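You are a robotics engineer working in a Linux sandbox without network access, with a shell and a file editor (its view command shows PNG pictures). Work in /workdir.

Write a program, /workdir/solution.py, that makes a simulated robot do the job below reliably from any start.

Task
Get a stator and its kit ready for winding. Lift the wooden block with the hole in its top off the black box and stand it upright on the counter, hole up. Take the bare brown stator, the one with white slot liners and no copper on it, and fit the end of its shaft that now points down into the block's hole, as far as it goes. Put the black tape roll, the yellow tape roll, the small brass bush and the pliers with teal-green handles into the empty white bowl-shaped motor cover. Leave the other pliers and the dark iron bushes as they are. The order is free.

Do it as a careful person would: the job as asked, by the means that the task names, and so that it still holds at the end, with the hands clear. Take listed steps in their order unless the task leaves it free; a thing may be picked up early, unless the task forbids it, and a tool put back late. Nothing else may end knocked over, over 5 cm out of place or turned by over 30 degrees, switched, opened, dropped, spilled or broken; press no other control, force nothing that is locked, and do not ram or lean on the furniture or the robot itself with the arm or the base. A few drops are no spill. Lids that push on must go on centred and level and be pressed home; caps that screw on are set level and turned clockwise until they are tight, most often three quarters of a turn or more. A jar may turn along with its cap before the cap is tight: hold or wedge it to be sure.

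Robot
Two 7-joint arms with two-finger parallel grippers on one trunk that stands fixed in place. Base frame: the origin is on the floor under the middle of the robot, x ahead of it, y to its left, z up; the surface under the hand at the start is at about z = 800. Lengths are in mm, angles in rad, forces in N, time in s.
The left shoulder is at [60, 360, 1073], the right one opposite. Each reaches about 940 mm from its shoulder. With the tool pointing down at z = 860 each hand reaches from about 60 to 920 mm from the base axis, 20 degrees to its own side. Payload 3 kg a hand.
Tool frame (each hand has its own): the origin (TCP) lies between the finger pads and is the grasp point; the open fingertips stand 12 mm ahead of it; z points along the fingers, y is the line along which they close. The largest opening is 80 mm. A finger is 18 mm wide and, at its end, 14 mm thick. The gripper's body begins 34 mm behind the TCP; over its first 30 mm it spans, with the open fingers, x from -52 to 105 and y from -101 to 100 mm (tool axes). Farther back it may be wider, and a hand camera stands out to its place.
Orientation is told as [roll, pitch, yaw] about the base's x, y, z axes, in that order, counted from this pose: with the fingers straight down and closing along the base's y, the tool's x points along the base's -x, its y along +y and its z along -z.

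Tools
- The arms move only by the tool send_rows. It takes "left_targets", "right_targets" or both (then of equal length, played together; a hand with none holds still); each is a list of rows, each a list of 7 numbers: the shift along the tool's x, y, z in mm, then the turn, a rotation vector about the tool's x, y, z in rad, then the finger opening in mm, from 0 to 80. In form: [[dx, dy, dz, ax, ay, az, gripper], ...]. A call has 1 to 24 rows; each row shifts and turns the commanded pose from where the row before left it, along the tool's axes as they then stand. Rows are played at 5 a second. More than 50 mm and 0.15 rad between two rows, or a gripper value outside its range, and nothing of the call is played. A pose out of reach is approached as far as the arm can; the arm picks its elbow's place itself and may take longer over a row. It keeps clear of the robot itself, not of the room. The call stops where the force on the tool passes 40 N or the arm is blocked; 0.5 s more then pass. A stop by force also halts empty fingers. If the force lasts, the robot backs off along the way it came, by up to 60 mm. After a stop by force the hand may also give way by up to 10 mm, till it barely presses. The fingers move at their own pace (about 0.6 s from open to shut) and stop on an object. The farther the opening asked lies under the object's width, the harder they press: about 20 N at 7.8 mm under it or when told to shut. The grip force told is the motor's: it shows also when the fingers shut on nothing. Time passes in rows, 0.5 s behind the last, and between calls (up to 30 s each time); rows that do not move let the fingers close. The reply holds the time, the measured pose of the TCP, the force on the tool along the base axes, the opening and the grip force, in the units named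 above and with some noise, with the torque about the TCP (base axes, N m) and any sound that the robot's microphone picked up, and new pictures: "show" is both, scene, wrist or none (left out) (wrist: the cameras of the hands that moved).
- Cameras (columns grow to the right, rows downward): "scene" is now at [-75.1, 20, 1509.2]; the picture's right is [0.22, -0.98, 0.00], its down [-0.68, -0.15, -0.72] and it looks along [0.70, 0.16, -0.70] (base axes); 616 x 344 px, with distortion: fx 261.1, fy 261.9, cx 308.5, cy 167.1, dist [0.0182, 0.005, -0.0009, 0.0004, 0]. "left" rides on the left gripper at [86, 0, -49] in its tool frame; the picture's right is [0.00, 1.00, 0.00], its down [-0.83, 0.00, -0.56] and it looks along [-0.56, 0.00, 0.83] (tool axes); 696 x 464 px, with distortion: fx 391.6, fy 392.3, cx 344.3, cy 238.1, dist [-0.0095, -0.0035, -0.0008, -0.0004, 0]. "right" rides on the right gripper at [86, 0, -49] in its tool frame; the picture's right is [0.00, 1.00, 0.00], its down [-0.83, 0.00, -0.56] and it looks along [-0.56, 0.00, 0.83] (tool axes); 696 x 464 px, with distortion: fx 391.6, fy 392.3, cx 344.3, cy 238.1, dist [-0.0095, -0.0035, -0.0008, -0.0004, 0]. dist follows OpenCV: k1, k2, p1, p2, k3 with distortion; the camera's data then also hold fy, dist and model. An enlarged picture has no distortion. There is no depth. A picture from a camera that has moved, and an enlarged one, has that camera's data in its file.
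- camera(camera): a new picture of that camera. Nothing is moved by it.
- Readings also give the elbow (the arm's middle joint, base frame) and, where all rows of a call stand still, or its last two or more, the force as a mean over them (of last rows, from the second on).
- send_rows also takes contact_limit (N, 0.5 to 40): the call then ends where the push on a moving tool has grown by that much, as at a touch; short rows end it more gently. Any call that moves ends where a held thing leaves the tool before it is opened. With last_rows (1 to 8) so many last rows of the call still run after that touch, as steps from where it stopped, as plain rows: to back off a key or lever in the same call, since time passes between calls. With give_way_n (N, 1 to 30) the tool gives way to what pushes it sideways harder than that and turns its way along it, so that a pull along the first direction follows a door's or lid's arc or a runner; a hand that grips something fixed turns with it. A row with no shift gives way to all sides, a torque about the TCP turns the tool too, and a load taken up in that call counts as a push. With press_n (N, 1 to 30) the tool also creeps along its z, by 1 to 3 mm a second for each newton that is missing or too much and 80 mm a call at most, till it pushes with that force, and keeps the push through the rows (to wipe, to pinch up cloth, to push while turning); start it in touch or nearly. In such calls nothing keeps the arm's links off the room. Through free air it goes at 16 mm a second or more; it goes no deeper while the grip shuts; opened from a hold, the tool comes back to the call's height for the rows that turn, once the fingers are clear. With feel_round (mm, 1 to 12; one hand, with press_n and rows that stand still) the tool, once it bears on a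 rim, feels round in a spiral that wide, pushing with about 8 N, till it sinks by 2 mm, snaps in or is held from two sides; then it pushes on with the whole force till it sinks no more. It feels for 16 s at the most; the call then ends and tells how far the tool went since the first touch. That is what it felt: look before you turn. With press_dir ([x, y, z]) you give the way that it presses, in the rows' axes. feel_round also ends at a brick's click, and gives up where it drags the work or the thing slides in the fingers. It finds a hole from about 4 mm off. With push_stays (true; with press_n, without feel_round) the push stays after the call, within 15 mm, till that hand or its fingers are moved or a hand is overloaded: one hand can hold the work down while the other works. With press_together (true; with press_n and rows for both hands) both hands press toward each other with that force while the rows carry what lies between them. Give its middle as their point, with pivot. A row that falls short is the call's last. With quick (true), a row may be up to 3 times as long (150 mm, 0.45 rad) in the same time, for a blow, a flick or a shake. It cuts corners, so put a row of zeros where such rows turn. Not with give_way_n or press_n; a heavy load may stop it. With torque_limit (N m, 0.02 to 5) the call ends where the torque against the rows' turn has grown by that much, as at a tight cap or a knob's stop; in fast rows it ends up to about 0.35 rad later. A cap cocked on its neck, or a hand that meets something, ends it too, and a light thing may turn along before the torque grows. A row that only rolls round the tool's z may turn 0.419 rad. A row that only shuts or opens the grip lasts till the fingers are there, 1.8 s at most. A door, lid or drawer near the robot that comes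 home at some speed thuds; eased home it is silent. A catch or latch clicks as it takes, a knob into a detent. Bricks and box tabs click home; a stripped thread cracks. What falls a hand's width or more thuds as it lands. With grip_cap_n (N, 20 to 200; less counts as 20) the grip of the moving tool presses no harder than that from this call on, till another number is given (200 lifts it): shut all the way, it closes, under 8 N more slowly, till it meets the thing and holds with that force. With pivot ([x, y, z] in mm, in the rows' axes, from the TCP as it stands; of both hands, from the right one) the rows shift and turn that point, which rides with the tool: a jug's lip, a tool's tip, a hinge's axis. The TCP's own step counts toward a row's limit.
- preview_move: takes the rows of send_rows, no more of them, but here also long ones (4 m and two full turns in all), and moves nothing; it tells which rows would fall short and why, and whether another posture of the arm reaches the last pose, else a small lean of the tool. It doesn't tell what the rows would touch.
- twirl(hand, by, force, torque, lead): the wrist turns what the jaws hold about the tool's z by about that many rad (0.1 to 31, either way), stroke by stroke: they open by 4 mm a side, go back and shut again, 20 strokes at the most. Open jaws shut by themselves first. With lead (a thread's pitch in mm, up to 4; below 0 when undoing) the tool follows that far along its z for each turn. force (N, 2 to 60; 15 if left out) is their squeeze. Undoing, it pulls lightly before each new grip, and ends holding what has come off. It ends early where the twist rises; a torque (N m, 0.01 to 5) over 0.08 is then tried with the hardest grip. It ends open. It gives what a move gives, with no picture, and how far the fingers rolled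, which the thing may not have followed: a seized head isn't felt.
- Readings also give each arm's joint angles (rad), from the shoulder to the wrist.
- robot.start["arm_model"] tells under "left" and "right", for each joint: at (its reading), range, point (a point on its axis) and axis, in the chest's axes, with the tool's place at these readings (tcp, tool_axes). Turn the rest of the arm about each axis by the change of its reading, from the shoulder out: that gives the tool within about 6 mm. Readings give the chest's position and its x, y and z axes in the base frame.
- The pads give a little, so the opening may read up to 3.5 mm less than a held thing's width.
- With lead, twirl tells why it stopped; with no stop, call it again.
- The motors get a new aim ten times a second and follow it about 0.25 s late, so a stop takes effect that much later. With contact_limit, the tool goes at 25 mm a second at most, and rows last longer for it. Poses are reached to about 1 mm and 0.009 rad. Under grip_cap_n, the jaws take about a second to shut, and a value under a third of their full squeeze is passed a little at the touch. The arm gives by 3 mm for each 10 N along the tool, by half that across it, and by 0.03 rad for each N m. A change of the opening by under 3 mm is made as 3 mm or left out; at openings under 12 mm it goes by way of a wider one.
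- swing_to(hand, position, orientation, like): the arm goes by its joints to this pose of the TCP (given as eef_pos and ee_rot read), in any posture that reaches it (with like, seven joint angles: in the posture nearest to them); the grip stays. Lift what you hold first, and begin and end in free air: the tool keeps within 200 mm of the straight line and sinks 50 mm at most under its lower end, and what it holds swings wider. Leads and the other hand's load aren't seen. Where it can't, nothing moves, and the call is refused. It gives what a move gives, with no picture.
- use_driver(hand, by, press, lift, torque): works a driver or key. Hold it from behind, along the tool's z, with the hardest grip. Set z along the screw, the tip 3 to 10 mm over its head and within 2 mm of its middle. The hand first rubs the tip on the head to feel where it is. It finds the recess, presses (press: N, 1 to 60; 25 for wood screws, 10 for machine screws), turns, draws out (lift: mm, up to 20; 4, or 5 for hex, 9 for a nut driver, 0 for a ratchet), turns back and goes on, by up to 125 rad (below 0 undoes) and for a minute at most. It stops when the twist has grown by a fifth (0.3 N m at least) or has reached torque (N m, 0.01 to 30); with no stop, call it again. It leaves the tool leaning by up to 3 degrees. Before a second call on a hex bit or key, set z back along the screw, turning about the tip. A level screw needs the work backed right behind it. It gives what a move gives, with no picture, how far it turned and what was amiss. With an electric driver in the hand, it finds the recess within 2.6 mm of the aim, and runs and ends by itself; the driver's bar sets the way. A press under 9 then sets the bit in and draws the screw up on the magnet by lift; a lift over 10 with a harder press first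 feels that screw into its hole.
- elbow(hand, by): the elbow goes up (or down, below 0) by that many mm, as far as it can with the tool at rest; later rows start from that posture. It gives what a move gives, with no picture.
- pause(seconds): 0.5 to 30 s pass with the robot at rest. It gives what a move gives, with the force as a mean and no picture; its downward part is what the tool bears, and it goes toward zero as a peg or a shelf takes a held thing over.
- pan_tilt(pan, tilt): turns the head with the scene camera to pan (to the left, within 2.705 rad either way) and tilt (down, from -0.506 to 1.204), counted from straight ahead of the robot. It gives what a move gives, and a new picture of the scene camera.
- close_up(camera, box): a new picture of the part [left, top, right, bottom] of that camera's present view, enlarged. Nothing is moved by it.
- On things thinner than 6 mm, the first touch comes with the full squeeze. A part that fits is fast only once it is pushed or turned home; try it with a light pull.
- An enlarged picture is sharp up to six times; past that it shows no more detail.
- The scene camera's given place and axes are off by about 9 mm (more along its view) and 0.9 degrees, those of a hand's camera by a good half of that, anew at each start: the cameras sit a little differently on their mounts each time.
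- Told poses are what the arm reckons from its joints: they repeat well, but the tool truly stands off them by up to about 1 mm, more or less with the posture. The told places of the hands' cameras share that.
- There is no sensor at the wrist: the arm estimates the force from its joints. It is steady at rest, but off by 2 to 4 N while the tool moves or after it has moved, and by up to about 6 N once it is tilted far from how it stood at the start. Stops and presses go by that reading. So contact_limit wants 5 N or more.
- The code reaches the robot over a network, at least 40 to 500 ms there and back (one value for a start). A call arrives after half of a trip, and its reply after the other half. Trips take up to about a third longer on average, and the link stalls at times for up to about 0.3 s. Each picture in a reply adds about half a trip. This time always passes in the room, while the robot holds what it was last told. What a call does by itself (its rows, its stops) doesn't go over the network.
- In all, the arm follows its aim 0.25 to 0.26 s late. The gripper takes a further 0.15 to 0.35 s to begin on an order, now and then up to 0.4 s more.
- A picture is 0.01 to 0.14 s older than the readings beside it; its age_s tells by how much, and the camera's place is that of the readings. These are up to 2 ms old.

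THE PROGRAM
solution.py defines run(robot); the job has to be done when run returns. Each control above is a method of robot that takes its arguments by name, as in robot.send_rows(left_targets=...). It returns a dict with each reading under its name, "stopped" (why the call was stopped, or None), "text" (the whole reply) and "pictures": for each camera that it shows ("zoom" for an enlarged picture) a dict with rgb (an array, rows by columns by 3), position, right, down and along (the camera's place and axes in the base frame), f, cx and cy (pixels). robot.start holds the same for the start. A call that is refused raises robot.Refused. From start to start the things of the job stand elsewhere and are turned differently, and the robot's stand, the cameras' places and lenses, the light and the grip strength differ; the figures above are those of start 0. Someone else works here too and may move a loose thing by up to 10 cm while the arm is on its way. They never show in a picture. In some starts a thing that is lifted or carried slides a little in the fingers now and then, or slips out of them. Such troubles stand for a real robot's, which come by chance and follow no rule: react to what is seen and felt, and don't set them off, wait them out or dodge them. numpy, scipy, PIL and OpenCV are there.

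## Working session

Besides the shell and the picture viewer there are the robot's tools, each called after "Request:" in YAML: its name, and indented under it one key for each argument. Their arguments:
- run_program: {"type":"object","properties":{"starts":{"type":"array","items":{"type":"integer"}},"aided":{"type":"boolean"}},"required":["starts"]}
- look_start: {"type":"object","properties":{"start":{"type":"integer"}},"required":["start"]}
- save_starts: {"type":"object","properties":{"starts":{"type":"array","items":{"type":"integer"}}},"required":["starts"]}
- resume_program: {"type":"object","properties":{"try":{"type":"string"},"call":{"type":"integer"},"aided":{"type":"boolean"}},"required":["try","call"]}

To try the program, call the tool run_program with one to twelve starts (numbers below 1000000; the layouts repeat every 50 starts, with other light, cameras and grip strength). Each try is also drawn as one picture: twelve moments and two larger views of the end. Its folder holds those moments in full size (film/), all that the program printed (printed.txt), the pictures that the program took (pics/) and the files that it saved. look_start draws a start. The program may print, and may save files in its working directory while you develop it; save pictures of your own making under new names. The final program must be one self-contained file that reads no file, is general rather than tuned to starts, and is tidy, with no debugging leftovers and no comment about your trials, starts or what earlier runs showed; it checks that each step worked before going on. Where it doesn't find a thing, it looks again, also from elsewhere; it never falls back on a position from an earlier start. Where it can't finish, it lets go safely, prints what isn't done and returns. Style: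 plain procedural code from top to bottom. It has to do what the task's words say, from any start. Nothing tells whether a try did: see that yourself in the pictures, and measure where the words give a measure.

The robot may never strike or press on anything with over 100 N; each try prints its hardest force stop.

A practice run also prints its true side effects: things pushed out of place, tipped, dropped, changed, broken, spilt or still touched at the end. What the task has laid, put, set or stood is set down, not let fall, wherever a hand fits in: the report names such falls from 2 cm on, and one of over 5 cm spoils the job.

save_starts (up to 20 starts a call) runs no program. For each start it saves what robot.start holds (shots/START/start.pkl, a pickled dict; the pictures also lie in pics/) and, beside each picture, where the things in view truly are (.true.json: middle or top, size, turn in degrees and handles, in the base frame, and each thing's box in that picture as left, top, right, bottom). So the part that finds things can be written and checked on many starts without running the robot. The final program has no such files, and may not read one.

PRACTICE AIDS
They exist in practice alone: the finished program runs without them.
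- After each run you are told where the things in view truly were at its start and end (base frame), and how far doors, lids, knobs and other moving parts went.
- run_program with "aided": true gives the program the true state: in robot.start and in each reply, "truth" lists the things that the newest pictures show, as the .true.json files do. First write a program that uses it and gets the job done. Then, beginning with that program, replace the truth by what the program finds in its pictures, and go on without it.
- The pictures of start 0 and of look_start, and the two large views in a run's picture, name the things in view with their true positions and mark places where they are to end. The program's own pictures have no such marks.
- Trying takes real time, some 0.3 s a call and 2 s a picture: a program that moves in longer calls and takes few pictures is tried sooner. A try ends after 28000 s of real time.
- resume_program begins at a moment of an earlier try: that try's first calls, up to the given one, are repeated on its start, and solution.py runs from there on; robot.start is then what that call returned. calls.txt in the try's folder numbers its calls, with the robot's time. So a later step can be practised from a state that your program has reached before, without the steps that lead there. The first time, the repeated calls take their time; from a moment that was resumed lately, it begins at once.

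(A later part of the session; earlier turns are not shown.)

```bash
cd /workdir && cat src/30_find.py
```

```text
# ---------------------------------------------------------------- finding the things

def ramp(value, zero, one):
    return np.clip((value - zero) / (one - zero), 0, 1)


def disc(radius):
    size = 2 * int(round(radius)) + 1
    return cv2.getStructuringElement(cv2.MORPH_ELLIPSE, (size, size))


def colour_match(view, name):
    """For each pixel, how well its colour suits the thing, from 0 to 1. Of the stator, that is its liners."""
    r, g, b = cv2.split(view["log"])
    red, warm, light = r - g, g - b, g - np.percentile(g[::4, ::4], 60)
    if name == "counter":
        reddish = ramp(red - 0.9 * warm, 0.03, 0.07) * ramp(red, 0.1, 0.14) * ramp(red, 0.7, 0.6)
        usual = np.average(g, weights=reddish * (warm < 0.15) + 1e-4)
        return reddish * ramp(g - usual - 7 * np.maximum(warm - 0.1, 0), 0.4, 0.3)
    # Sunlight makes dark things warmer, and washes the colour out of light ones.
    sun, glare = ramp(light, -0.4, 0.3), 0.8 * ramp(np.exp(g), 230, 250)
    if name == "black tape":
        grey = ramp(abs(red - 0.05), 0.15, 0.09) * ramp(abs(warm - 0.02 - 0.07 * sun), 0.17, 0.11)
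        return grey * ramp(light - 3 * np.maximum(red + warm - 0.15, 0), 0.2, -0.1)
    if name == "yellow tape":
        return np.maximum(ramp(warm, 0.3, 0.45) * ramp(abs(red - 0.04), 0.16, 0.1), glare)
    if name == "bush":
        return np.maximum(ramp(warm - red, 0.02, 0.1) * ramp(red, -0.05, 0.0), glare) * ramp(warm, 0.55, 0.42)
    if name == "cover":
        return ramp(abs(red + 0.02), 0.15, 0.1) * ramp(warm, 0.19, 0.13) * ramp(light, -0.1, 0.15)
    if name == "block":
        return np.maximum(ramp(red, 0.04, 0.1) * ramp(red - warm, 0.2, 0.12) * ramp(light, -0.6, -0.3), glare)
    if name == "pliers":
        return ramp(red, -0.1, -0.4) * ramp(abs(warm - 0.075), 0.225, 0.125) * ramp(light, -1.2, -0.8)
    thin = cv2.morphologyEx(b, cv2.MORPH_TOPHAT, disc(6))
    return ramp(thin, 0.15, 0.9) * ramp(abs(red), 0.16, 0.07) * ramp(light, 0.0, 0.4)


def ring_points(radius, step):
    angles = np.linspace(0, 2 * np.pi, int(2 * np.pi * radius / step) + 1, endpoint=False)
    return radius * np.c_[np.cos(angles), np.sin(angles)], angles


def stencil(points, weights, cell):
    """A filter kernel that takes the weighted mean over the points."""
    half = int(np.abs(points).max() / cell) + 1
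    kernel = np.zeros((2 * half + 1, 2 * half + 1), np.float32)
    np.add.at(kernel, tuple(np.rint(points / cell).astype(int).T + half), weights)
    return kernel / len(points)


def plan_view(views, name, grid):
    """Means over the views on a flat grid: colour match, edge direction (a doubled angle), brightness, sight."""
    cell = float(np.linalg.norm(grid[1, 0] - grid[0, 0]))
    total = np.zeros((5, *grid.shape[:2]), np.float32)
    for view in views:
        pixels = project(view, grid)
        layers = view["room"], colour_match(view, name), view["log"]
        room, colour, log = (cv2.remap(layer, pixels, None, cv2.INTER_LINEAR) for layer in layers)
        room = cv2.erode(np.floor(room + 0.01), np.ones((5, 5)))
        dx, dy = np.gradient(cv2.GaussianBlur(log, (0, 0), 0.7), cell, axis=(0, 1))
        power = (dx * dx + dy * dy).sum(2)
        power = cv2.dilate(power, np.ones((5, 5))) / 2 + power / 2 + 0.002
        total += room * np.array([colour, (dx * dx - dy * dy).sum(2) / power,
                                  (2 * dx * dy).sum(2) / power, log[..., 1] - 4.5, room])
    return total / np.maximum(total[4], 1 + 0.08 * (len(views) - 1))


def outline_match(plan, points, normals, cell):
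    return (cv2.filter2D(plan[1], -1, stencil(points, np.cos(2 * normals), cell), borderType=0)
            + cv2.filter2D(plan[2], -1, stencil(points, np.sin(2 * normals), cell), borderType=0))


def ring_mean(layer, radii, cell):
    points = np.vstack([ring_points(radius, cell / 2)[0] for radius in radii])
    return cv2.filter2D(layer, -1, stencil(points, 1.0, cell), borderType=0)


def peak(score, grid):
    index = np.unravel_index(np.argmax(score), score.shape)
    return float(score[index]), grid[index]


def best_of(found):
    return max(found, key=lambda thing: thing["score"])


def around(point, reach):
    return np.asarray(point[:2]) - reach, np.asarray(point[:2]) + reach


def find_ring(views, name, area):
    """The cover, or a tape roll or the bush outside it, by the two circles and the colour of its top face."""
    inner, outer, height = RINGS[name]
    radii = (inner, outer, BUSH_FLANGE) if name == "bush" else (inner, outer)
    for cell in (1.5, 0.5):
        grid = level_grid(np.subtract(area[0], radii[-1]), np.add(area[1], radii[-1]), COUNTER + height, cell)
        plan = plan_view(views, name, grid)
        hole, *rims = (np.maximum(outline_match(plan, *ring_points(r, cell / 2), cell), 0) for r in radii)
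        score = np.sqrt(hole * np.max(rims, 0)) * ring_mean(plan[0], np.linspace(inner + 1.5, outer - 1.5, 3), cell)
        if name == "cover":
            score /= np.maximum(ring_mean(plan[4], radii, cell), 0.6) ** 2
        elif "cover" in THINGS:
            score *= np.linalg.norm((grid - THINGS["cover"]["at"])[..., :2], axis=2) > RINGS["cover"][0]
        if name == "bush":
            score *= ramp(ring_mean(plan[3], (10,), cell) - ring_mean(plan[3], (2, 5), cell), 0.1, 0.5)
        best, place = peak(cv2.GaussianBlur(score, (0, 0), 0.5 / cell), grid)
        area = around(place, 6)
    return {"score": best, "at": place}


def block_outline():
    """Points along the edges of the block's top and their normals, as complex numbers."""
    points, normals = [], []
    for quarter in range(4):
        out, along = np.roll(BLOCK_HALF[:2], quarter)
        for shift in np.arange(-along + 2, along - 2, 2.0):
            points.append((out + 1j * shift) * 1j ** quarter)
            normals.append(1j ** quarter)
    return np.array(points), np.array(normals)


def match_block(views, near, reach, lean, cells=(1.5, 0.5)):
    """The block by the dark hole and the outline of its top, in the plane through near that has this lean."""
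    frame = turn(lean)
    for cell in cells:
        grid = near + level_grid(*around((0, 0), reach + 105), 0.0, cell) @ frame.T
        plan = plan_view(views, "block", grid)
        sight = np.maximum(ring_mean(plan[4], (20, 35, 50), cell), 0.4)
        wood = ring_mean(plan[0], (20, 35, 50), cell) / sight - 0.5 * ring_mean(plan[0], (4, 8), cell)
        score = outline_match(plan, *ring_points(HOLE_RADIUS, cell / 2), cell) * np.maximum(wood, 0)
        (hole, near), reach = peak(cv2.GaussianBlur(score, (0, 0), 0.5 / cell), grid), 0.0
    points, normals = block_outline()
    spins = np.exp(1j * np.arange(0, np.pi, 0.012 * cell))[:, None]
    spots = (points * spins + (near - grid[0, 0]) @ frame @ [1, 1j, 0]) / cell
    edges, sight = (ndimage.map_coordinates(layer, [spots.real, spots.imag], order=1)
                    for layer in (ndimage.gaussian_filter(plan[1] + 1j * plan[2], 1.5), plan[4]))
    sides = (edges / (normals * spins) ** 2).real.mean(1) / np.maximum(sight.mean(1), 0.2)
    return {"score": np.sqrt(max(hole * sides.max(), 0)), "at": near, "axis": frame[:, 2],
            "yaw": np.angle(spins[np.argmax(sides), 0])}


def find_leaning_block(views, area):
    """The block where it leans on something: first its hole as a dark spot in wood, then the best plane through that."""
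    cell, spots = 2.0, []
    for top in COUNTER + 2 * BLOCK_HALF[2] + np.arange(0, BOX_HEIGHT + 10, 5):
        grid = level_grid(*area, top, cell)
        plan = plan_view(views, "block", grid)
        dark = ring_mean(plan[3], (16, 20), cell) - ring_mean(plan[3], (3, 6, 9), cell)
        spots.append(peak(dark * ring_mean(plan[0], (20, 35), cell) ** 2, grid))
    hole = max(spots, key=lambda spot: spot[0])[1]

    def match(x, cells):
        return match_block(views, hole + 40 * x[2] * UP, 0.0, at_height(x, 0), cells)

    leans = [tilt * heading(way) for tilt in (0.25, 0.5, 0.75) for way in np.arange(12) * np.pi / 6]
    first = max(leans, key=lambda lean: match(lean, [cell])["score"])
    x = minimize(lambda x: -match(x, [1.0])["score"], first, method="Nelder-Mead",
                 options={"initial_simplex": first + 0.1 * np.eye(4, 3), "maxfev": 50}).x
    return match(x, [1.5, 0.5])


def find_block(views, name, area):
    """The block on the counter, on the box, or else leaning; "at" is the middle of its hole's mouth."""
    middle, reach = np.mean(area, 0), np.ptp(area, 0) / 2
    tops = COUNTER + 2 * BLOCK_HALF[2] + np.array([0, BOX_HEIGHT])
    found = [match_block(views, at_height(middle, top), reach, np.zeros(3)) for top in tops]
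    if len(views) > 1 and best_of(found)["score"] < 1.6 * LEAST_SCORE[name]:
        found.append(find_leaning_block(views, area))
    return best_of(found)


def pixel_values(layer, pixels, outside=0.0):
    flat = pixels.reshape(-1, 2)
    return ndimage.map_coordinates(layer, flat.T[::-1], order=1, cval=outside).reshape(pixels.shape[:-1])


def handle_points(inset, spread, widen=0.0):
    x = np.linspace(HANDLE_LINE[0, 0] + inset, HANDLE_LINE[-1, 0] - inset, 24)
    half = np.c_[x - RIVET, np.interp(x, *HANDLE_LINE.T) + widen, 0 * x] @ attitude(spread / 2) + [RIVET, 0, 0]
    half[:, 0] -= half[0, 0] - x[0]
    return np.vstack([half, half * [1, -1, 1]])


def fit_pliers(views, guess, trust):
    """Fit the handles into the teal patches; trust is how firmly the guess's height, tilt and spread are kept."""
    first = np.r_[guess["at"], [30 * guess[angle] for angle in PLIERS_ANGLES]]

    def middle_line(x):
        return x[:3] + handle_points(HANDLE_RADIUS - 2, x[6] / 30) @ attitude(*x[3:6] / 30).T

    shown = []
    for view in views:
        sight = pixel_values(view["room"], project(view, middle_line(first))) > 0.5
        if sight.mean() > 0.6:
            eye, axes = camera_pose(view)
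            scale = (first[:3] - eye) @ axes[:, 2] / view["focal"][0]
            teal = (colour_match(view, "pliers") > 0.5).astype(np.uint8)
            teal = cv2.morphologyEx(teal, cv2.MORPH_CLOSE, disc(3 / scale))
            inside, outside = (cv2.distanceTransform(mask, cv2.DIST_L2, 0) for mask in (teal, 1 - teal))
            depth = np.clip((inside - outside) * scale, -20, 20)
            shown.append((view, sight, cv2.GaussianBlur(depth, (0, 0), 1.5 / scale)))
    if not shown:
        return {"score": 0.0}

    def depths(x):
        line = middle_line(x)
        return [pixel_values(depth, project(view, line[sight])) for view, sight, depth in shown]

    def misfit(x):
        sunk = max(COUNTER + HANDLE_RADIUS - middle_line(x)[:, 2].min(), 0)
        misses = np.log1p((HANDLE_RADIUS + 1 - np.concatenate(depths(x))) ** 2 / 25).sum()
        return misses + trust * np.sum((x - first)[[2, 4, 5, 6]] ** 2) + 0.1 * sunk ** 2

    bounds = [(None, None)] * 4 + [(-21, 21), (-25, 25), (0, 18)]
    x = minimize(misfit, first, method="L-BFGS-B", bounds=bounds, options={"eps": 0.02, "maxiter": 40}).x
    return {"score": float(np.median([ramp(depth, 0, 5).mean() for depth in depths(x)])) ** 2, "at": x[:3],
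            **dict(zip(PLIERS_ANGLES, x[3:] / 30))}


def find_pliers(views, name, area):
    """The teal pliers by the curves of their handles; "at" is midway between these at their widest."""
    cell, found = 2.0, [{"score": 0.0}]
    for spread, height in itertools.product((0.0, 0.25, 0.5), (12, 40, 70)):
        grid = level_grid(np.subtract(area[0], 60), np.add(area[1], 60), COUNTER + height, cell)
        teal = plan_view(views, name, grid)[0]
        points = np.vstack([handle_points(0, spread, widen) for widen in (-3, 0, 3, -11, 11)])
        weights = np.repeat([1, 1, 1, -0.5, -0.5], len(points) // 5)
        matches = []
        for yaw in np.arange(-np.pi, np.pi, 0.13):
            kernel = stencil((points @ attitude(yaw).T)[:, :2], weights, cell)
            matches.append((*peak(cv2.filter2D(teal, -1, kernel, borderType=0), grid), yaw))
        match, place, yaw = max(matches, key=lambda m: m[0])
        for roll in (-0.2, 0.2) if match > 0.1 else ():
            found.append(fit_pliers(views, {"at": place, "yaw": yaw, "pitch": 0, "roll": roll, "spread": spread}, 0.001))
        if best_of(found)["score"] > 0.85:
            break
    return best_of(found)


def liner_points(spin):
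    outline = np.array([[r, side * w, 0] for r, w in LINER for side in (-1, 1)])
    return np.vstack([outline @ turn(UP * (spin + 2 * np.pi * i / LINERS)).T for i in range(LINERS)])


def fit_stator(views, places, leans):
    """Of these poses, take the one where the liners show their rhythm best, and refine it."""
    angles = np.linspace(0, 2 * np.pi, 4 * LINERS, endpoint=False)
    circle = np.array([[heading(a) * r for r in (35, 42, 49)] for a in angles])
    spots = places[:, None, None, None] + np.array([circle @ turn(lean).T for lean in leans])
    blurred = [cv2.GaussianBlur(colour_match(view, "stator"), (0, 0), 1.2) for view in views]
    seen = sum(pixel_values(layer, project(view, spots)).mean(-1) for view, layer in zip(views, blurred))
    rhythm = seen @ np.exp(1j * LINERS * angles)
    i, j = np.unravel_index(np.argmax(np.abs(rhythm)), rhythm.shape)
    liners, gaps = (liner_points((np.angle(rhythm[i, j]) + shift) / LINERS) for shift in (0, np.pi))

    def whiteness(x, points):
        spots = places[i] + x[:3] + points @ (turn(x[3:] / 40) @ turn(leans[j])).T
        return np.array([pixel_values(layer, project(view, spots)).mean() for view, layer in zip(views, blurred)])

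    x = minimize(lambda x: -100 * whiteness(x, liners).mean(), np.zeros(6), method="BFGS",
                 options={"eps": 0.02, "maxiter": 40}).x
    return {"score": float(np.max(whiteness(x, liners) - whiteness(x, gaps))), "at": places[i] + x[:3],
            "axis": turn(x[3:] / 40) @ turn(leans[j]) @ UP}


def upright_stator(views, near):
    """The stator where it hangs or stands about upright, the middle of its upper face at or under that point."""
    places = [level_grid(*around(near, 13), near[2] + dz, 2.5).reshape(-1, 3) for dz in (4, -4, -12, -20)]
    return fit_stator(views, np.concatenate(places), [np.zeros(3)])


def find_stator(views, name, area):
    """The bare stator, lying on its rim and shaft or standing in the block; "at" is the middle of its upper face."""
    cell = 2.0
    grid = level_grid(np.subtract(area[0], 70), np.add(area[1], 70), COUNTER + 58, cell)
    white = plan_view(views, name, grid)[0]
    score = ring_mean(white, (34, 39, 44), cell) - 1.5 * ring_mean(white, (18, 62, 68), cell)
    leans = [heading(a) * STATOR_LEAN for a in np.arange(0, 2 * np.pi, np.pi / 12)]
    found = [upright_stator(views, THINGS["block"]["at"] + (CORE_THICKNESS + 12) * UP)] if "block" in THINGS else []
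    for _ in range(4):
        place = peak(score, grid)[1]
        score[np.linalg.norm(grid - place, axis=2) < 25] = -1
        found.append(fit_stator(views, level_grid(*around(place, 13), place[2], 2.5).reshape(-1, 3), leans))
    return best_of(found)


def if_sure(name, thing):
    return thing if thing["score"] > LEAST_SCORE[name] else None


def find(views, name, area):
    finder = {"block": find_block, "pliers": find_pliers, "stator": find_stator}.get(name, find_ring)
    return if_sure(name, finder(views, name, area))


def find_again(view, name, thing):
    """The thing in one close picture, about where and as it was last found."""
    if name == "pliers":
        return if_sure(name, fit_pliers([view], thing, 0.3))
    if name == "block":
        return if_sure(name, match_block([view], thing["at"], 30.0, lean_of(thing["axis"])))
    if name == "stator":
        places = level_grid(*around(thing["at"], 8), thing["at"][2], 2.0).reshape(-1, 3)
        return if_sure(name, fit_stator([view], places, [lean_of(thing["axis"])]))
    return find([view], name, around(thing["at"], 30))
```

```bash
cd /workdir && cat src/40_room.py src/50_look.py
```

```text
# ---------------------------------------------------------------- what stands in the way

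def relief(name, thing, grow=0.0):
    """The height of one thing over the counter, on the map's grid."""
    offset = ROOM["grid"] - at_height(thing["at"], COUNTER)
    radius = np.linalg.norm(offset, axis=2)
    top = thing["at"][2] - COUNTER
    if name == "cover":
        return (radius < RINGS[name][1] + grow) * np.interp(radius, (48, 60), (18, top))
    if name in RINGS:
        return (radius < RINGS[name][1] + 2 + grow) * top
    if name == "stator":
        axis = thing["axis"]
        rise = -(offset @ axis) / axis[2]
        along = np.clip(offset @ axis / (1 - axis[2] ** 2 + 1e-9), 0, SHAFT_ABOVE)
        shaft = np.linalg.norm(offset[..., :2] - along[..., None] * axis[:2], axis=2) < 10 + grow
        core = np.hypot(radius, rise) < CORE_RADIUS + grow + np.maximum(rise, 0) / 3
        return np.maximum(core * np.maximum(top + rise, 1), shaft * (top + SHAFT_ABOVE * axis[2] + 4))
    x, y, _ = np.moveaxis(offset @ turn(UP * thing["yaw"]), 2, 0)
    if name == "pliers":
        half_width = np.interp(x, (10, 60, NOSE), (26, 12, 5)) + grow
        return ((x > HANDLE_LINE[0, 0] - grow) & (x < NOSE + grow) & (np.abs(y) < half_width)) * (top + 8)
    overhang = BLOCK_HALF[1] * np.linalg.norm(thing.get("axis", UP)[:2])
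    return (np.maximum(np.abs(x) - BLOCK_HALF[0], np.abs(y) - BLOCK_HALF[1]) < grow + overhang) * (top + overhang)


def map_room(views):
    """Map the bare counter and the height of the clutter on it."""
    grid = ROOM["grid"] = level_grid(*WORK_AREA, COUNTER, MAP_CELL)
    seen = np.array([warp(view, view["room"], grid) > 0.99 for view in views])
    wood = seen & [cv2.blur(warp(view, colour_match(view, "counter"), grid), (2, 2)) > 0.5 for view in views]
    logs = np.ma.array([warp(view, view["log"], grid) for view in views], mask=np.repeat(~seen[..., None], 3, 3))
    logs -= np.ma.median((logs - np.ma.median(logs, 0)).reshape(len(views), -1, 3), 1)[:, None, None]
    offsets = np.abs(logs - np.ma.median(logs, 0)).max(3).filled(1)
    agree = np.array([cv2.blur(offset, (3, 3)) < 0.08 for offset in offsets])
    flat = ndimage.binary_opening(agree.sum(0) >= np.maximum(3, 0.5 * seen.sum(0)), np.ones((7, 7)))
    bare = wood.sum(0) >= np.maximum(2, 0.4 * seen.sum(0))
    extent = np.zeros(bare.shape, np.uint8)
    cells = np.argwhere(ndimage.binary_opening(bare, np.ones((25, 25))))[:, ::-1]
    if len(cells):
        cv2.fillConvexPoly(extent, cv2.convexHull(np.vstack([cells, cells + [0, len(grid)]]).astype(np.int32)), 1)
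    inner = cv2.erode(extent, np.ones((7, 7)))

    # The air between a camera and ground that it sees is free; where only other things are seen is clutter.
    free, barred = np.zeros((2, MAP_LEVELS, *bare.shape), np.uint8)
    for view, sees, ground in zip(views, seen, (wood & (offsets < 0.2)) | (agree & flat)):
        eye = camera_pose(view)[0]
        foot = (eye[:2] - WORK_AREA[0]) / MAP_CELL
        sight = (sees.astype(np.uint8) + ndimage.binary_opening(ground, np.ones((3, 3)))) * inner
        for level in range(MAP_LEVELS):
            k = (eye[2] - COUNTER) / (eye[2] - COUNTER - (level + 0.5) * MAP_STEP)
            spread = np.array([[k, 0, (1 - k) * foot[1]], [0, k, (1 - k) * foot[0]]])
            through = cv2.warpAffine(sight, spread, sight.shape[::-1], flags=cv2.INTER_NEAREST | cv2.WARP_INVERSE_MAP)
            free[level] += through == 2
            barred[level] += through == 1
    clutter = np.zeros(bare.shape)
    for level in range(MAP_LEVELS):
        borne = (clutter == level * MAP_STEP) | (level * MAP_STEP < 60)
        clutter[borne & (free[level] == 0) & (barred[level] >= 2)] = (level + 1) * MAP_STEP
    for name, thing in THINGS.items():
        under = relief(name, thing, 7.0) > 0
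        clutter[under] = 0
        bare |= under & (name in KIT)
        if name == "box":
            clutter[(relief(name, thing, 25.0) > 0) & (clutter > BOX_HEIGHT)] = BOX_HEIGHT
    ROOM.update(bare=ndimage.binary_closing(bare, np.ones((3, 3))) & (extent > 0), clutter=clutter)


def heights(skip, margin):
    """The height of all but one thing over the counter, each grown by the margin."""
    top = np.max([ROOM["clutter"]] + [relief(name, thing) for name, thing in THINGS.items() if name != skip], 0)
    top = cv2.dilate(top, disc(margin / MAP_CELL))
    return top + margin * (top > 0)


def sinking(points, top):
    """How far each point lies under the mapped surface."""
    cells = np.clip(np.rint((points[..., :2] - WORK_AREA[0]) / MAP_CELL).astype(int), 0, np.array(top.shape) - 1)
    return COUNTER + top[cells[..., 0], cells[..., 1]] - points[..., 2]


def box_points(x, y, z, step=9.0):
    axes = [np.linspace(low, high, int(abs(high - low) / step) + 2) for low, high in (x, y)]
    return np.array(list(itertools.product(*axes, z)), float)


def hand_points(opening):
    """Points on the fingers, the gripper's body, its camera and the wrist, in the tool's axes."""
    parts = [box_points((-26, 26), (-101, 101), (-34,)), box_points((-33, 33), (-103, 103), (-60, -100), 20),
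             box_points((-52, -30), (-25, 25), (-39, -78)), box_points((70, 105), (-17, 17), (-34, -60)),
             box_points((33, 70), (-6, 6), (-58,)), box_points((-50, 50), (-50, 50), (-110, -160), 20)]
    for side in (-1, 1):
        near = side * opening / 2
        parts += [box_points((-9, 9), (near, near + side * 14), (FINGERTIP,), 5),
                  box_points((-11, 11), (near + side * 14, near + side * 26), (-22,), 6)]
    return np.vstack(parts)


def crowding(pose, points, tops):
    """0 where the points have ample room in this pose; over 4 where they touch something."""
    spots = pose[0] + points @ pose[1].T
    depths = [ramp(sinking(spots, top), 0, 8) for top in tops]
    return sum(weight * (depth.max() + 10 * depth.mean()) for weight, depth in zip((6, 1.5, 0.5), depths))


def margins(skip):
    return [heights(skip, margin) for margin in (0.0, 5.0, 12.5)]
# ---------------------------------------------------------------- going about and looking

def travel(robot, hand, goal, load=None):
    """Go to the pose just high enough to clear everything; load holds a carried thing's points in the tool's axes."""
    park(robot, OTHER[hand])
    step = 40.0 if load is None else 28.0
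    path = [tool_pose(hand)] + poses_between(hand, tool_pose(hand), goal, 0.8 * step, 0.125)
    z = np.array([position[2] for position, _ in path])
    if "clutter" in ROOM:
        points = hand_points(80) if load is None else np.vstack([hand_points(NOW[hand + "_finger_gap"]), load])
        top = np.maximum(heights(None, 12.5), 20)
        z += [max(sinking(position + points @ axes.T, top).max() + 5, 0) for position, axes in path]
        z[:-1] = ndimage.maximum_filter1d(z, 3)[:-1]
        z = np.minimum(np.maximum.accumulate(z), np.maximum.accumulate(z[::-1])[::-1])
    easing = [shifted(path[0], rise * UP) for rise in (2, 6, 14) if load is not None and rise < z[0] - path[0][0][2]]
    path = [within_reach(hand, at_height(position, level), axes) for (position, axes), level in zip(path, z)]
    return move(robot, hand, easing + path + [goal], step) is None and short_of(hand, goal) < 25


def park(robot, hand):
    rest = np.array([400.0, 430.0 * SIDE[hand], COUNTER + 440]), tool_axes(0)
    if short_of(hand, rest) > 25:
        position, axes = tool_pose(hand)
        move(robot, hand, [within_reach(hand, at_height(position, max(position[2], COUNTER + 250)), axes), rest])


def look(robot, hand):
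    picture = note(robot.camera(camera=hand))["pictures"][hand]
    return make_view(hand, picture, tool_pose(hand), NOW[hand + "_finger_gap"])


def view_pose(target, yaw, slant, height=440.0):
    """The pose from which a hand's camera looks down at the target."""
    axes = tool_axes(yaw, CAMERA_SLANT - slant)
    return at_height(target, COUNTER + height) - heading(yaw) * height * np.tan(slant) - axes @ CAMERA_PLACE, axes


def look_at(robot, hand, target, yaw, slant):
    OPENING[hand] = 80.0
    travel(robot, hand, within_reach(hand, *view_pose(target, yaw, slant)))
    return look(robot, hand)


def look_from_three_sides(robot, target):
    hand = min(SIDE, key=lambda h: apart(SHOULDER[h], target) + 0.3 * apart(tool_pose(h)[0], target))
    return [look_at(robot, hand, target, yaw, slant) for yaw, slant in ((1.2, 0.4), (0.0, 0.25), (-1.2, 0.4))]


def look_round(robot, front):
    """Pictures of the whole counter from both hands; front is the x of its near edge."""
    return [look_at(robot, hand, (front + x, y), yaw, slant) for hand, x, y, yaw, slant in ROUND]


def survey(robot):
    """Calibrate the cameras, find the things and map the counter."""
    first = look_at(robot, "right", (520, -120), 0.0, 0.2)
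    grid = level_grid(*WORK_AREA, COUNTER, MAP_CELL)
    wood = cv2.blur(warp(first, colour_match(first, "counter"), grid), (5, 5)) > 0.5
    wood = ndimage.binary_opening(wood, np.ones((15, 15)))
    ROOM["front"] = grid[np.argmax(wood.sum(1) > 0.5 * wood.sum(1).max()), 0, 0]
    views = [first] + look_round(robot, ROOM["front"])
    calibrate(views)
    for view in views:
        view["room"] = past_fingers(view)
    for name in LEAST_SCORE:
        remember(name, find(views, name, WORK_AREA))
    map_room(views)


def remember(name, thing):
    THINGS.pop(name, None)
    if thing:
        THINGS[name] = thing
        LAST_SEEN[name] = thing["at"]
        if name == "block" and not on_counter(thing):
            THINGS.setdefault("box", {"at": at_height(thing["at"], COUNTER + BOX_HEIGHT), "yaw": thing["yaw"]})
    return thing


def on_counter(block):
    return block["at"][2] < COUNTER + 2 * BLOCK_HALF[2] + 8 and block["axis"][2] > 0.995


def locate(robot, name):
    """Where the thing is. If that isn't known, look near where it last was, from several sides, then all round."""
    if name not in THINGS and name in LAST_SEEN:
        last = LAST_SEEN[name]
        if remember(name, find(look_from_three_sides(robot, last), name, around(last, 220))):
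            THINGS[name]["unmoved"] = apart(THINGS[name]["at"], last) < 4
    if name not in THINGS:
        LAST_SEEN.pop(name, None)
        remember(name, find(look_round(robot, ROOM["front"] + 60), name, WORK_AREA))
    return THINGS.get(name)


def spot_with_load(robot, hand, name, poses, load):
    """Look for the thing past what the hand carries, from one pose after the other; returns the view that shows it."""
    for pose in poses:
        travel(robot, hand, pose, load)
        if not holds(hand):
            return None
        view = look(robot, hand)
        position, axes = view["tool"]
        if name == "block":
            cv2.fillConvexPoly(view["room"], cv2.convexHull(project(view, position + load @ axes.T)).astype(np.int32), 0)
        seen = find([view], name, around(LAST_SEEN[name], 110))
        if seen:
            remember(name, seen)
            return view
    return remember(name, None)
```

```bash
cd /workdir && cat src/60_job.py; cat build.sh drop.sh lg.sh ev.sh
```

```text
# ---------------------------------------------------------------- taking hold and letting go

def grasp_pose(name, thing, yaw, pitch, side):
    """The tool's pose on the thing. For the block and the pliers, yaw counts from their own, and side
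    tells which wall of the hole or which handle is taken."""
    position, axes = thing["at"] - 9 * UP, tool_axes(yaw, pitch)
    if name == "stator":
        return thing["at"] + (SHAFT_ABOVE - 29) * thing["axis"], turn(lean_of(thing["axis"])) @ axes
    if name == "block":
        axes = turn(lean_of(thing["axis"])) @ tool_axes(thing["yaw"] + yaw)
        return thing["at"] + axes @ [0, side * (BLOCK_HALF[1] + HOLE_RADIUS) / 2, 9], axes
    if name == "black tape":
        position -= axes[:, 1] * BERTHS[name][1]
    if name == "pliers":
        handle = handle_points(0, thing["spread"])[9] * [1, side, 1]
        position = thing["at"] + attitude(thing["yaw"], thing["pitch"], thing["roll"]) @ handle
        slope = thing["pitch"] * ramp(position[2] - COUNTER, 15, 35)
        axes = attitude(thing["yaw"] - side * thing["spread"] / 2, slope) @ axes
    tip = np.abs(axes[2]) @ [9, GRIPS[name][0] / 2 + 14, FINGERTIP]
    return at_height(position, max(position[2], COUNTER + tip + (0.5 if name == "pliers" else 2))), axes


def tried_before(pose):
    return sum(apart(position, pose[0]) < 15 and np.trace(axes.T @ pose[1]) > 2.7 for position, axes in BLOCKED)


def onward_cost(name, hand, yaw, pitch):
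    """How hard it is for this hand to bring the thing to where it belongs."""
    if name == "stator":
        hole = THINGS["block"]["at"]
        return strain(hand, hole + 160 * UP, tool_axes(easy_yaw(hand, hole)))
    if name == "pliers":
        return min([cost for cost, _ in berths(hand, name, np.zeros(3), tool_axes(yaw, pitch).T)] + [np.inf])
    return 0.003 * apart(THINGS["cover"]["at"], SHOULDER[hand]) if name in KIT else 0.0


def plan_grasp(name):
    """The crowding, hand, yaw, pitch and side of the easiest way to take the thing."""
    thing = THINGS[name]
    yaws, sides = ((0.0, np.pi), (-1, 1)) if "yaw" in thing else (np.arange(-np.pi, np.pi, np.pi / 12), (0,))
    pitches = (0.0, -0.15, 0.15, -0.3, 0.3) if name in KIT else (0.0,)
    points, tops = hand_points(GRIPS[name][0]), margins(name)
    line_of_sight = np.linspace(0.2, 1, 15)[:, None] * (CAMERA_PLACE - [0, 0, 55])
    plans = []
    for hand, yaw, pitch in itertools.product(SIDE, yaws, pitches):
        onward = onward_cost(name, hand, yaw, pitch)
        for side in sides:
            pose = grasp_pose(name, thing, yaw, pitch, side)
            cost = onward + strain(hand, *pose) / 2 + strain(hand, *shifted(pose, 130 * UP)) / 2
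            cost += 3 * abs(pitch) + 3 * tried_before(pose)
            if name == "block":
                cost -= 2 * side * pose[1][2, 1]
            if name == "pliers":
                cost += 3 * (yaw > 0) + 15 * abs(pitch) + 20 * side * thing["roll"]
            if np.isfinite(cost):
                tight = crowding(pose, points, tops)
                hidden = sinking(pose[0] + line_of_sight @ pose[1].T, tops[1]).max() > 0
                plans.append((cost + tight + hidden, tight, hand, yaw, pitch, side))
    return min(plans)[1:] if plans else None


def same_place(name, thing, seen):
    """Whether the thing still lies as it did; if so, the closer look is counted in."""
    if not seen or apart(seen["at"], thing["at"]) > 8:
        return False
    if "yaw" in thing:
        sides = 2 if name == "block" else 1
        change = wrapped(sides * (seen["yaw"] - thing["yaw"])) / sides
        if abs(change) > 0.15:
            return False
        thing["yaw"] += change / 2
    thing["at"] = (thing["at"] + seen["at"]) / 2
    return thing.get("axis", UP) @ seen.get("axis", UP) > 0.995


def grip(robot, hand, name, pose):
    """Go down to the pose and shut the fingers; tells whether they hold something of the right width."""
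    _, least, most = GRIPS[name]
    return feel_to(robot, hand, pose, 7) < 8 and least < set_fingers(robot, hand, 0) < most


def take(robot, name):
    """Come down on the thing, looking twice on the way, and grip it. Returns the hand, or None."""
    thing = locate(robot, name)
    plan = thing and plan_grasp(name)
    if not plan:
        return None
    _, hand, *way = plan
    back = thing.get("axis", UP)
    OPENING[hand] = 80.0
    above = shifted(grasp_pose(name, thing, *way), 130 * back)
    travel(robot, hand, above)
    for distance in (55.0, 45.0 if name == "stator" else 28.0):
        if not same_place(name, thing, find_again(look(robot, hand), name, thing)) and not thing.get("unmoved"):
            break
        OPENING[hand] = GRIPS[name][0]
        pose = grasp_pose(name, thing, *way)
        if feel_to(robot, hand, shifted(pose, distance * back), 12) > 8:
            BLOCKED.append(pose)
            break
    else:
        if settle(robot, hand, shifted(pose, distance * back)) and grip(robot, hand, name, pose):
            return hand
        set_fingers(robot, hand, GRIPS[name][0])
        BLOCKED.append(pose)
    move(robot, hand, [shifted(tool_pose(hand), 40 * back), above])
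    remember(name, None)
    return None


def in_hand(hand, points):
    position, axes = tool_pose(hand)
    return (np.asarray(points) - position) @ axes


def let_go(robot, hand, opening):
    set_fingers(robot, hand, opening)
    pose = tool_pose(hand)
    *near, far = [shifted(pose, -way * pose[1][:, 2]) for way in (8, 20, 40, 110)]
    move(robot, hand, [*near, within_reach(hand, *far)])


def put_back(robot, hand, name, home, load, tipping=()):
    """Set the thing down where it was taken. If it has left the fingers, it is to be looked for under them."""
    if holds(hand):
        travel(robot, hand, shifted(home, 30 * UP), load)
    if holds(hand):
        feel_to(robot, hand, home, 14)
        BLOCKED.append(home)
        move(robot, hand, [shifted(pose, tool_pose(hand)[0] - home[0]) for pose in tipping])
    else:
        print(f"The {name} slipped out of the fingers.")
    LAST_SEEN[name] = tool_pose(hand)[0]
    let_go(robot, hand, GRIPS[name][0])


# ---------------------------------------------------------------- the kit

def berths(hand, name, middle, lie):
    """Costs and poses within reach for letting go inside the cover; middle and lie place the thing in the tool."""
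    cover, found = THINGS["cover"]["at"], []
    tilts = (0.42, 0.3, 0.52, 0.62) if name == "pliers" else (0.0, -0.15, 0.15, -0.3, 0.3, 0.45)
    for yaw, tilt in itertools.product(np.arange(-np.pi, np.pi, np.pi / 18), tilts):
        axes = attitude(yaw, tilt) @ lie.T
        if name == "pliers":
            place = cover + heading(yaw) * (47 - NOSE * np.cos(tilt))
            place[2] = max(cover[2] + 8, COUNTER + 14 + NOSE * np.sin(tilt))
            cost = 6 * abs(tilt - 0.42) + 1 - np.cos(yaw - ROOM.get("nose", yaw))
        else:
            angle, out = BERTHS[name]
            wanted = heading(ROOM["nose"] + angle)
            way = axes[:, 1] if name == "black tape" else heading(yaw) * np.sign(heading(yaw) @ wanted + 1e-6)
            place = at_height(cover + out * way, COUNTER + 32)
            cost = 2 * np.arccos(-axes[2, 2].clip(-1)) + abs(tilt) + 2 * (1 - way @ wanted)
        pose = place - axes @ middle, axes
        cost += strain(hand, *pose) / 2 + strain(hand, *shifted(pose, 80 * UP)) / 2 + 5 * tried_before(pose)
        if np.isfinite(cost):
            found.append((cost, pose))
    return found


def plan_berth(hand, name, middle, lie):
    """Of the berths, the one that is easiest and leaves the hand most room; None if there is none."""
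    points, tops = hand_points(GRIPS[name][2]), margins("cover")
    rim, plans = relief("cover", THINGS["cover"]), [(np.inf, None)]
    for cost, pose in berths(hand, name, middle, lie):
        cost += 0.2 * max(sinking(pose[0] + points @ pose[1].T, rim).max(), 0)
        plans.append((cost + crowding(pose, points, tops) / 2, pose))
    return min(plans, key=lambda plan: plan[0])[1]


def lookouts_over(hand, berth):
    """Poses near the berth, one over the other, from which the hand's camera sees the cover."""
    cover, yaw = THINGS["cover"]["at"], coordinates(hand, *berth)[5]
    poses = []
    for rise, ahead in ((60, 5), (190, 70)):
        position = at_height((berth[0] + cover) / 2 + ahead * heading(yaw), cover[2] + rise)
        poses.append(within_reach(hand, position, tool_axes(yaw)))
    return poses


def let_go_in_cover(robot, hand, name):
    """Open bit by bit while rising. The black roll has a finger in its hole: feel that it doesn't hang there."""
    pose, gap = tool_pose(hand), max(NOW[hand + "_finger_gap"], GRIPS[name][1])
    for extra in (7, 10, 13):
        set_fingers(robot, hand, gap + extra)
        move(robot, hand, [shifted(pose, 6 * UP)])
        set_fingers(robot, hand, gap + extra + 8)
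        move(robot, hand, [shifted(pose, 32 * UP)], step=10)
        if name != "black tape" or set_fingers(robot, hand, 0) < 4:
            break
        feel_to(robot, hand, pose, 6)
    let_go(robot, hand, gap + 18)


def inside_cover(place):
    cover = THINGS["cover"]["at"]
    return apart(place, cover) < 50 and place[2] < cover[2] + 5


def pliers_in_cover(robot):
    pliers = locate(robot, "pliers")
    if not pliers:
        return False
    forward = attitude(pliers["yaw"], pliers["pitch"])[:, 0]
    return inside_cover(pliers["at"] + forward * (NOSE + HANDLE_LINE[0, 0]) / 2)


def lies_in_cover(robot, hand, name, place):
    """Whether the thing that was let go at this place is inside the cover."""
    remember("cover", find([look(robot, hand)], "cover", around(THINGS["cover"]["at"], 110)))
    LAST_SEEN[name] = place
    if not locate(robot, "cover"):
        return False
    return pliers_in_cover(robot) if name == "pliers" else inside_cover(place)


def put_away(robot, name):
    """Put one thing of the kit into the cover; tells whether it is there."""
    if not locate(robot, "cover") or not locate(robot, name):
        return False
    if name == "pliers" and pliers_in_cover(robot):
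        return True
    if "nose" not in ROOM:
        plan = "pliers" in THINGS and plan_grasp("pliers")
        berth = plan and plan_berth(plan[1], "pliers", np.zeros(3), tool_axes(*plan[2:4]).T)
        ROOM["nose"] = bearing(THINGS["cover"]["at"] - berth[0]) if berth else 0.0
    hand = take(robot, name)
    if not hand:
        return False
    thing, home = THINGS.pop(name), tool_pose(hand)
    if name == "pliers":
        lie = attitude(thing["yaw"], thing["pitch"], thing["roll"] / 2)
        centre, underside = thing["at"], box_points((HANDLE_LINE[0, 0], NOSE), (-26, 26), (-14,))
    else:
        outer, height = RINGS[name][1:]
        lie = attitude(coordinates(hand, *home)[5])
        centre, underside = thing["at"] - height / 2 * UP, box_points((-outer, outer), (-outer, outer), (-height,))
    load, middle = in_hand(hand, centre + underside @ lie.T), in_hand(hand, centre)
    for _ in range(4):
        cover = THINGS["cover"]["at"]
        berth = holds(hand) and plan_berth(hand, name, middle, home[1].T @ lie)
        if not berth or not spot_with_load(robot, hand, "cover", lookouts_over(hand, berth), load):
            break
        if apart(THINGS["cover"]["at"], cover) > 8:
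            continue
        berth = shifted(berth, THINGS["cover"]["at"] - cover)
        if not move(robot, hand, [shifted(berth, 42 * UP)], step=25):
            if feel_to(robot, hand, shifted(berth, -12 * UP), 6) < 42:
                position, axes = tool_pose(hand)
                let_go_in_cover(robot, hand, name)
                return lies_in_cover(robot, hand, name, position + axes @ middle)
        BLOCKED.append(berth)
    put_back(robot, hand, name, home, load)
    return False


# ---------------------------------------------------------------- the block

def plan_stand(hand, block):
    """Where to stand the held block: on bare counter, well away from its edges and from all else."""
    def room(mask):
        return cv2.distanceTransform(mask.astype(np.uint8), cv2.DIST_L2, 5) * MAP_CELL

    needed = [relief(name, thing) > 0 for name, thing in THINGS.items() if name != "box"]
    clear = room(ROOM["bare"] & (heights(None, 0.0) <= MAP_STEP))
    aside = room(~np.any(needed + [np.zeros(clear.shape)], 0))
    position, axes = tool_pose(hand)
    plans = []
    for spin in (0.0, np.pi / 2, -np.pi / 2, np.pi / 4, -np.pi / 4):
        footprint = box_points(*[(-half, half) for half in BLOCK_HALF[:2]], (0,), 4) @ attitude(block["yaw"] + spin).T
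        kernel = (stencil(footprint[:, :2], 1.0, MAP_CELL) > 0).astype(np.uint8)
        least = cv2.erode(clear, kernel, borderValue=0)
        score = np.minimum(least, 40) + 0.25 * np.minimum(cv2.erode(aside, kernel), 110) - 4 * abs(spin)
        score -= 0.02 * np.linalg.norm(ROOM["grid"] - block["at"], axis=2)
        best, spot = peak(np.where(least > 8, score, -np.inf), ROOM["grid"])
        swing = attitude(spin) @ turn(-lean_of(block["axis"]))
        pose = spot + 2 * BLOCK_HALF[2] * UP + swing @ (position - block["at"]), swing @ axes
        plans.append((best - 3 * strain(hand, *pose), pose))
    best, pose = max(plans, key=lambda plan: plan[0])
    return pose if np.isfinite(best) else None


def stand_block(robot):
    """Lift the block with one finger in its hole and one on its side, and stand it on the counter."""
    hand = take(robot, "block")
    if not hand:
        return False
    block, home = THINGS.pop("block"), tool_pose(hand)
    underside = box_points(*[(-half, half) for half in BLOCK_HALF[:2]], (-2 * BLOCK_HALF[2],))
    load = in_hand(hand, block["at"] + underside @ (turn(lean_of(block["axis"])) @ attitude(block["yaw"])).T)
    goal = plan_stand(hand, block)
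    if goal and travel(robot, hand, shifted(goal, 22 * UP), load) and holds(hand):
        if feel_to(robot, hand, shifted(goal, -6 * UP), 14) < 24:
            let_go(robot, hand, GRIPS["block"][0])
            LAST_SEEN["block"] = goal[0]
            remember("block", find([look(robot, hand)], "block", around(goal[0], 40)))
            return bool(locate(robot, "block")) and on_counter(THINGS["block"])
    put_back(robot, hand, "block", home, load)
    return False


# ---------------------------------------------------------------- the stator

def seated(stator, block):
    """Whether the shaft is so far in the hole that the core rests on the block."""
    level = abs(stator["at"][2] - block["at"][2] - CORE_THICKNESS) < 5 and stator["axis"][2] > 0.99
    return level and apart(stator["at"], block["at"]) < HOLE_RADIUS


def seen_seated(robot, hand, block):
    """The stator, if the hand's camera shows it seated in the block."""
    stator = upright_stator([look(robot, hand)], block["at"] + (CORE_THICKNESS + 12) * UP)
    return if_sure("stator", stator) if seated(stator, block) else None


def lookouts_beside(hand, toward, hang):
    """Poses on one side of the block from which the camera sees its hole past the hanging stator."""
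    hole = THINGS["block"]["at"]
    way, middle = bearing(toward - hole), easy_yaw(hand, hole)
    yaw = middle + min((wrapped(way + side * 1.3 - middle) for side in (-1, 1)), key=abs)
    return [(hole + (hang + 40) * UP + out * heading(way), tool_axes(yaw)) for out in (145, 205, 85)]


def seat_stator(robot):
    """Take the stator by its upper shaft, raise it on its lower end, and sink that into the hole as far as it goes."""
    block = locate(robot, "block")
    if not block or not locate(robot, "stator"):
        return False
    if seated(THINGS["stator"], block):
        return True
    hand = take(robot, "stator")
    if not hand:
        return False
    stator, (position, axes) = THINGS.pop("stator"), tool_pose(hand)
    end = stator["at"] - SHAFT_BELOW * stator["axis"]
    face = in_hand(hand, stator["at"])
    swings = [turn(-share * lean_of(stator["axis"])) for share in np.linspace(0, 1, 11)]
    raising = [(end + swing @ (position - end), swing @ axes) for swing in swings]
    core = box_points((-CORE_RADIUS, CORE_RADIUS), (-CORE_RADIUS, CORE_RADIUS), (0, CORE_THICKNESS + 10))
    load = face + np.vstack([core[np.hypot(*core.T[:2]) < CORE_RADIUS + 3], [0, 0, SHAFT_BELOW + 15]])
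    move(robot, hand, raising[1:])
    for _ in range(4):
        lookouts = lookouts_beside(hand, end, face[2] + SHAFT_BELOW)
        view = holds(hand) and spot_with_load(robot, hand, "block", lookouts, load)
        held = view and if_sure("stator", upright_stator([view], view["tool"][0] + view["tool"][1] @ face))
        if not held:
            break
        block, face = THINGS["block"], in_hand(hand, held["at"])
        axes = turn(-lean_of(held["axis"])) @ tool_pose(hand)[1]
        mouth = block["at"] + SHAFT_BELOW * UP - axes @ face, axes
        move(robot, hand, [shifted(mouth, 25 * UP)], step=20)
        if holds(hand) and settle(robot, hand, shifted(mouth, 25 * UP)):
            feel_to(robot, hand, shifted(mouth, -SHAFT_BELOW * UP), 14)
            if seen_seated(robot, hand, block):
                let_go(robot, hand, GRIPS["stator"][0])
                LAST_SEEN["stator"] = block["at"]
                return bool(remember("stator", seen_seated(robot, hand, block)))
        if holds(hand):
            move(robot, hand, [shifted(mouth, 40 * UP)], step=15)
    put_back(robot, hand, "stator", raising[-1], load, raising[-2::-1])
    return False


# ---------------------------------------------------------------- the job

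def do_step(robot, name):
    """Try one step until it has worked, or until its thing is nowhere to be found."""
    for _ in range(7):
        if stand_block(robot) if name == "block" else seat_stator(robot) if name == "stator" else put_away(robot, name):
            return True
        if name not in LAST_SEEN or (name in KIT and "cover" not in LAST_SEEN):
            break
    return False


def run(robot):
    for store in (NOW, ROOM, THINGS, LAST_SEEN, BLOCKED):
        store.clear()
    note(robot.start)
    for hand in SIDE:
        OPENING[hand], MOUNT[hand] = 80.0, np.zeros(6)
    survey(robot)
    done = set()
    early = [name for name in BERTHS if name in THINGS and "cover" in THINGS and (plan_grasp(name) or [9])[0] < 2.5]
    for name in (*early, "block", "stator", *KIT):
        if name not in done and (name != "stator" or "block" in done) and do_step(robot, name):
            done.add(name)
    for hand in SIDE:
        park(robot, hand)
    missing = [name for name in ("block", "stator", *KIT) if name not in done]
    print("Not done: " + ", ".join(missing) if missing else "All done.")
#!/bin/bash
cd /workdir
python3 - "$1" <<'P'
import glob,sys
s='\n\n\n'.join(open(f).read().strip('\n') for f in sorted(glob.glob('src/*.py')))+'\n'
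if sys.argv[1]!='final': s+=open('debug_tail.py').read()
open('solution.py','w').write(s); compile(s,'solution.py','exec')
P
mkdir -p /tmp/chk && cd /tmp/chk && python3 -c "import runpy; runpy.run_path('/workdir/solution.py'); print('build ok')"; python3 -m pyflakes /workdir/solution.py 2>/dev/null | head
#!/bin/bash
cd /workdir; ./build.sh; sed "s/DROPLIST/$1/" drop_tail.py >> solution.py; [ -n "$2" ] && sed -i "s/^_ONLY = None/_ONLY = $2/" solution.py; python3 -c "compile(open('solution.py').read(),'s','exec'); print('drop ok')"
lg () 
{ 
    awk -v a=$2 -v b=$3 '$1>=a && $1<=b' runs/$1/log.txt | grep -v -E "travel.*True|STOP.*as was asked" | cut -c1-${4:-170}
}
#!/bin/bash
# events of a run
for d in $(ls -dv runs/$1_start*); do echo "== $d $(tail -1 $d/printed.txt)"; grep -E "SLID|MOVED|SOUND|> None|> False|force on the tool passed|blocked" $d/log.txt | grep -v -E "calibrate|map_room|MOVED.*,8[123][0-9].0\] \[.*,8[23][0-9].0\]" | cut -c1-${3:-130} | head -${2:-12}; done
```

```bash
cd /workdir && source lg.sh; grep -n -E "DROP|yellow" runs/021_start55/log.txt | cut -c1-200 | head -40; cat runs/021_start55/printed.txt | tail
```

```text
16:50 find [[view1,view13],yellow tape] -> {score=0.75 at=[517.5,129.0,818.0]} TRUE [518.0, 129.0, 809.0] -14.0 0
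24:50 plan_grasp [yellow tape] -> [9.3,left,-2.88,0.00,0] 
43:104 DROP black tape 13 TRUE [566.0, 123.0, 812.0] -14.0 0
95:186 DROP bush 11 TRUE [569.0, 11.0, 810.0] 91.0 180
139:280 DROP block 10 TRUE [492.0, -224.0, 874.0] -90.0 32
202:412 DROP stator 11 TRUE [413.0, -7.0, 872.0] -136.0 0
271:603 plan_grasp [yellow tape] -> [0.00,left,-1.05,0.00,0] 
273:610 find [[view84],yellow tape] -> {score=0.67 at=[517.5,127.0,818.0]} TRUE [518.0, 127.0, 809.0] -15.0 0
274:610 find_again [view84,yellow tape] -> {score=0.67 at=[517.5,127.0,818.0]} TRUE [518.0, 127.0, 809.0] -15.0 0
276:616 find [[view85],yellow tape] -> {score=0.64 at=[517.5,127.5,818.0]} TRUE [518.0, 127.0, 809.0] -15.0 0
277:616 find_again [view85,yellow tape] -> {score=0.64 at=[517.5,127.5,818.0]} TRUE [518.0, 127.0, 809.0] -15.0 0
281:624 take [yellow tape] -> left 
282:624 plan_berth [left,yellow tape] -> [[665.0,79.0,837.3],rpy[0.00,-0.00,0.87]] 
283:628   SLID yellow tape roll [-0.21,-0.83,5.3] [59.0,63.1,85.6] 15.0 90 [539.0,148.0,818.0]
284:630 DROP yellow tape 12 TRUE [539.0, 148.0, 818.0] 15.0 90
287:634   FREE yellow tape roll [539.0,148.0,818.0] 15.0 90
289:636 put_away [yellow tape] -> False 
293:646 find [[view86,view88],yellow tape] -> None TRUE [539.0, 148.0, 818.0] 15.0 90
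306:695 find [[view89,view100],yellow tape] -> None TRUE [539.0, 148.0, 818.0] 15.0 90
307:695 put_away [yellow tape] -> False 
320:721   MOVED yellow tape roll [539.0,148.0,818.0] [542.0,148.0,809.0] -3.0 0 
322:722 DROP pliers 20 TRUE [578.0, 196.0, 832.0] 73.0 20
The black tape slipped out of the fingers.
The bush slipped out of the fingers.
The block slipped out of the fingers.
The stator slipped out of the fingers.
The stator slipped out of the fingers.
The yellow tape slipped out of the fingers.
The pliers slipped out of the fingers.
Not done: yellow tape, pliers
```

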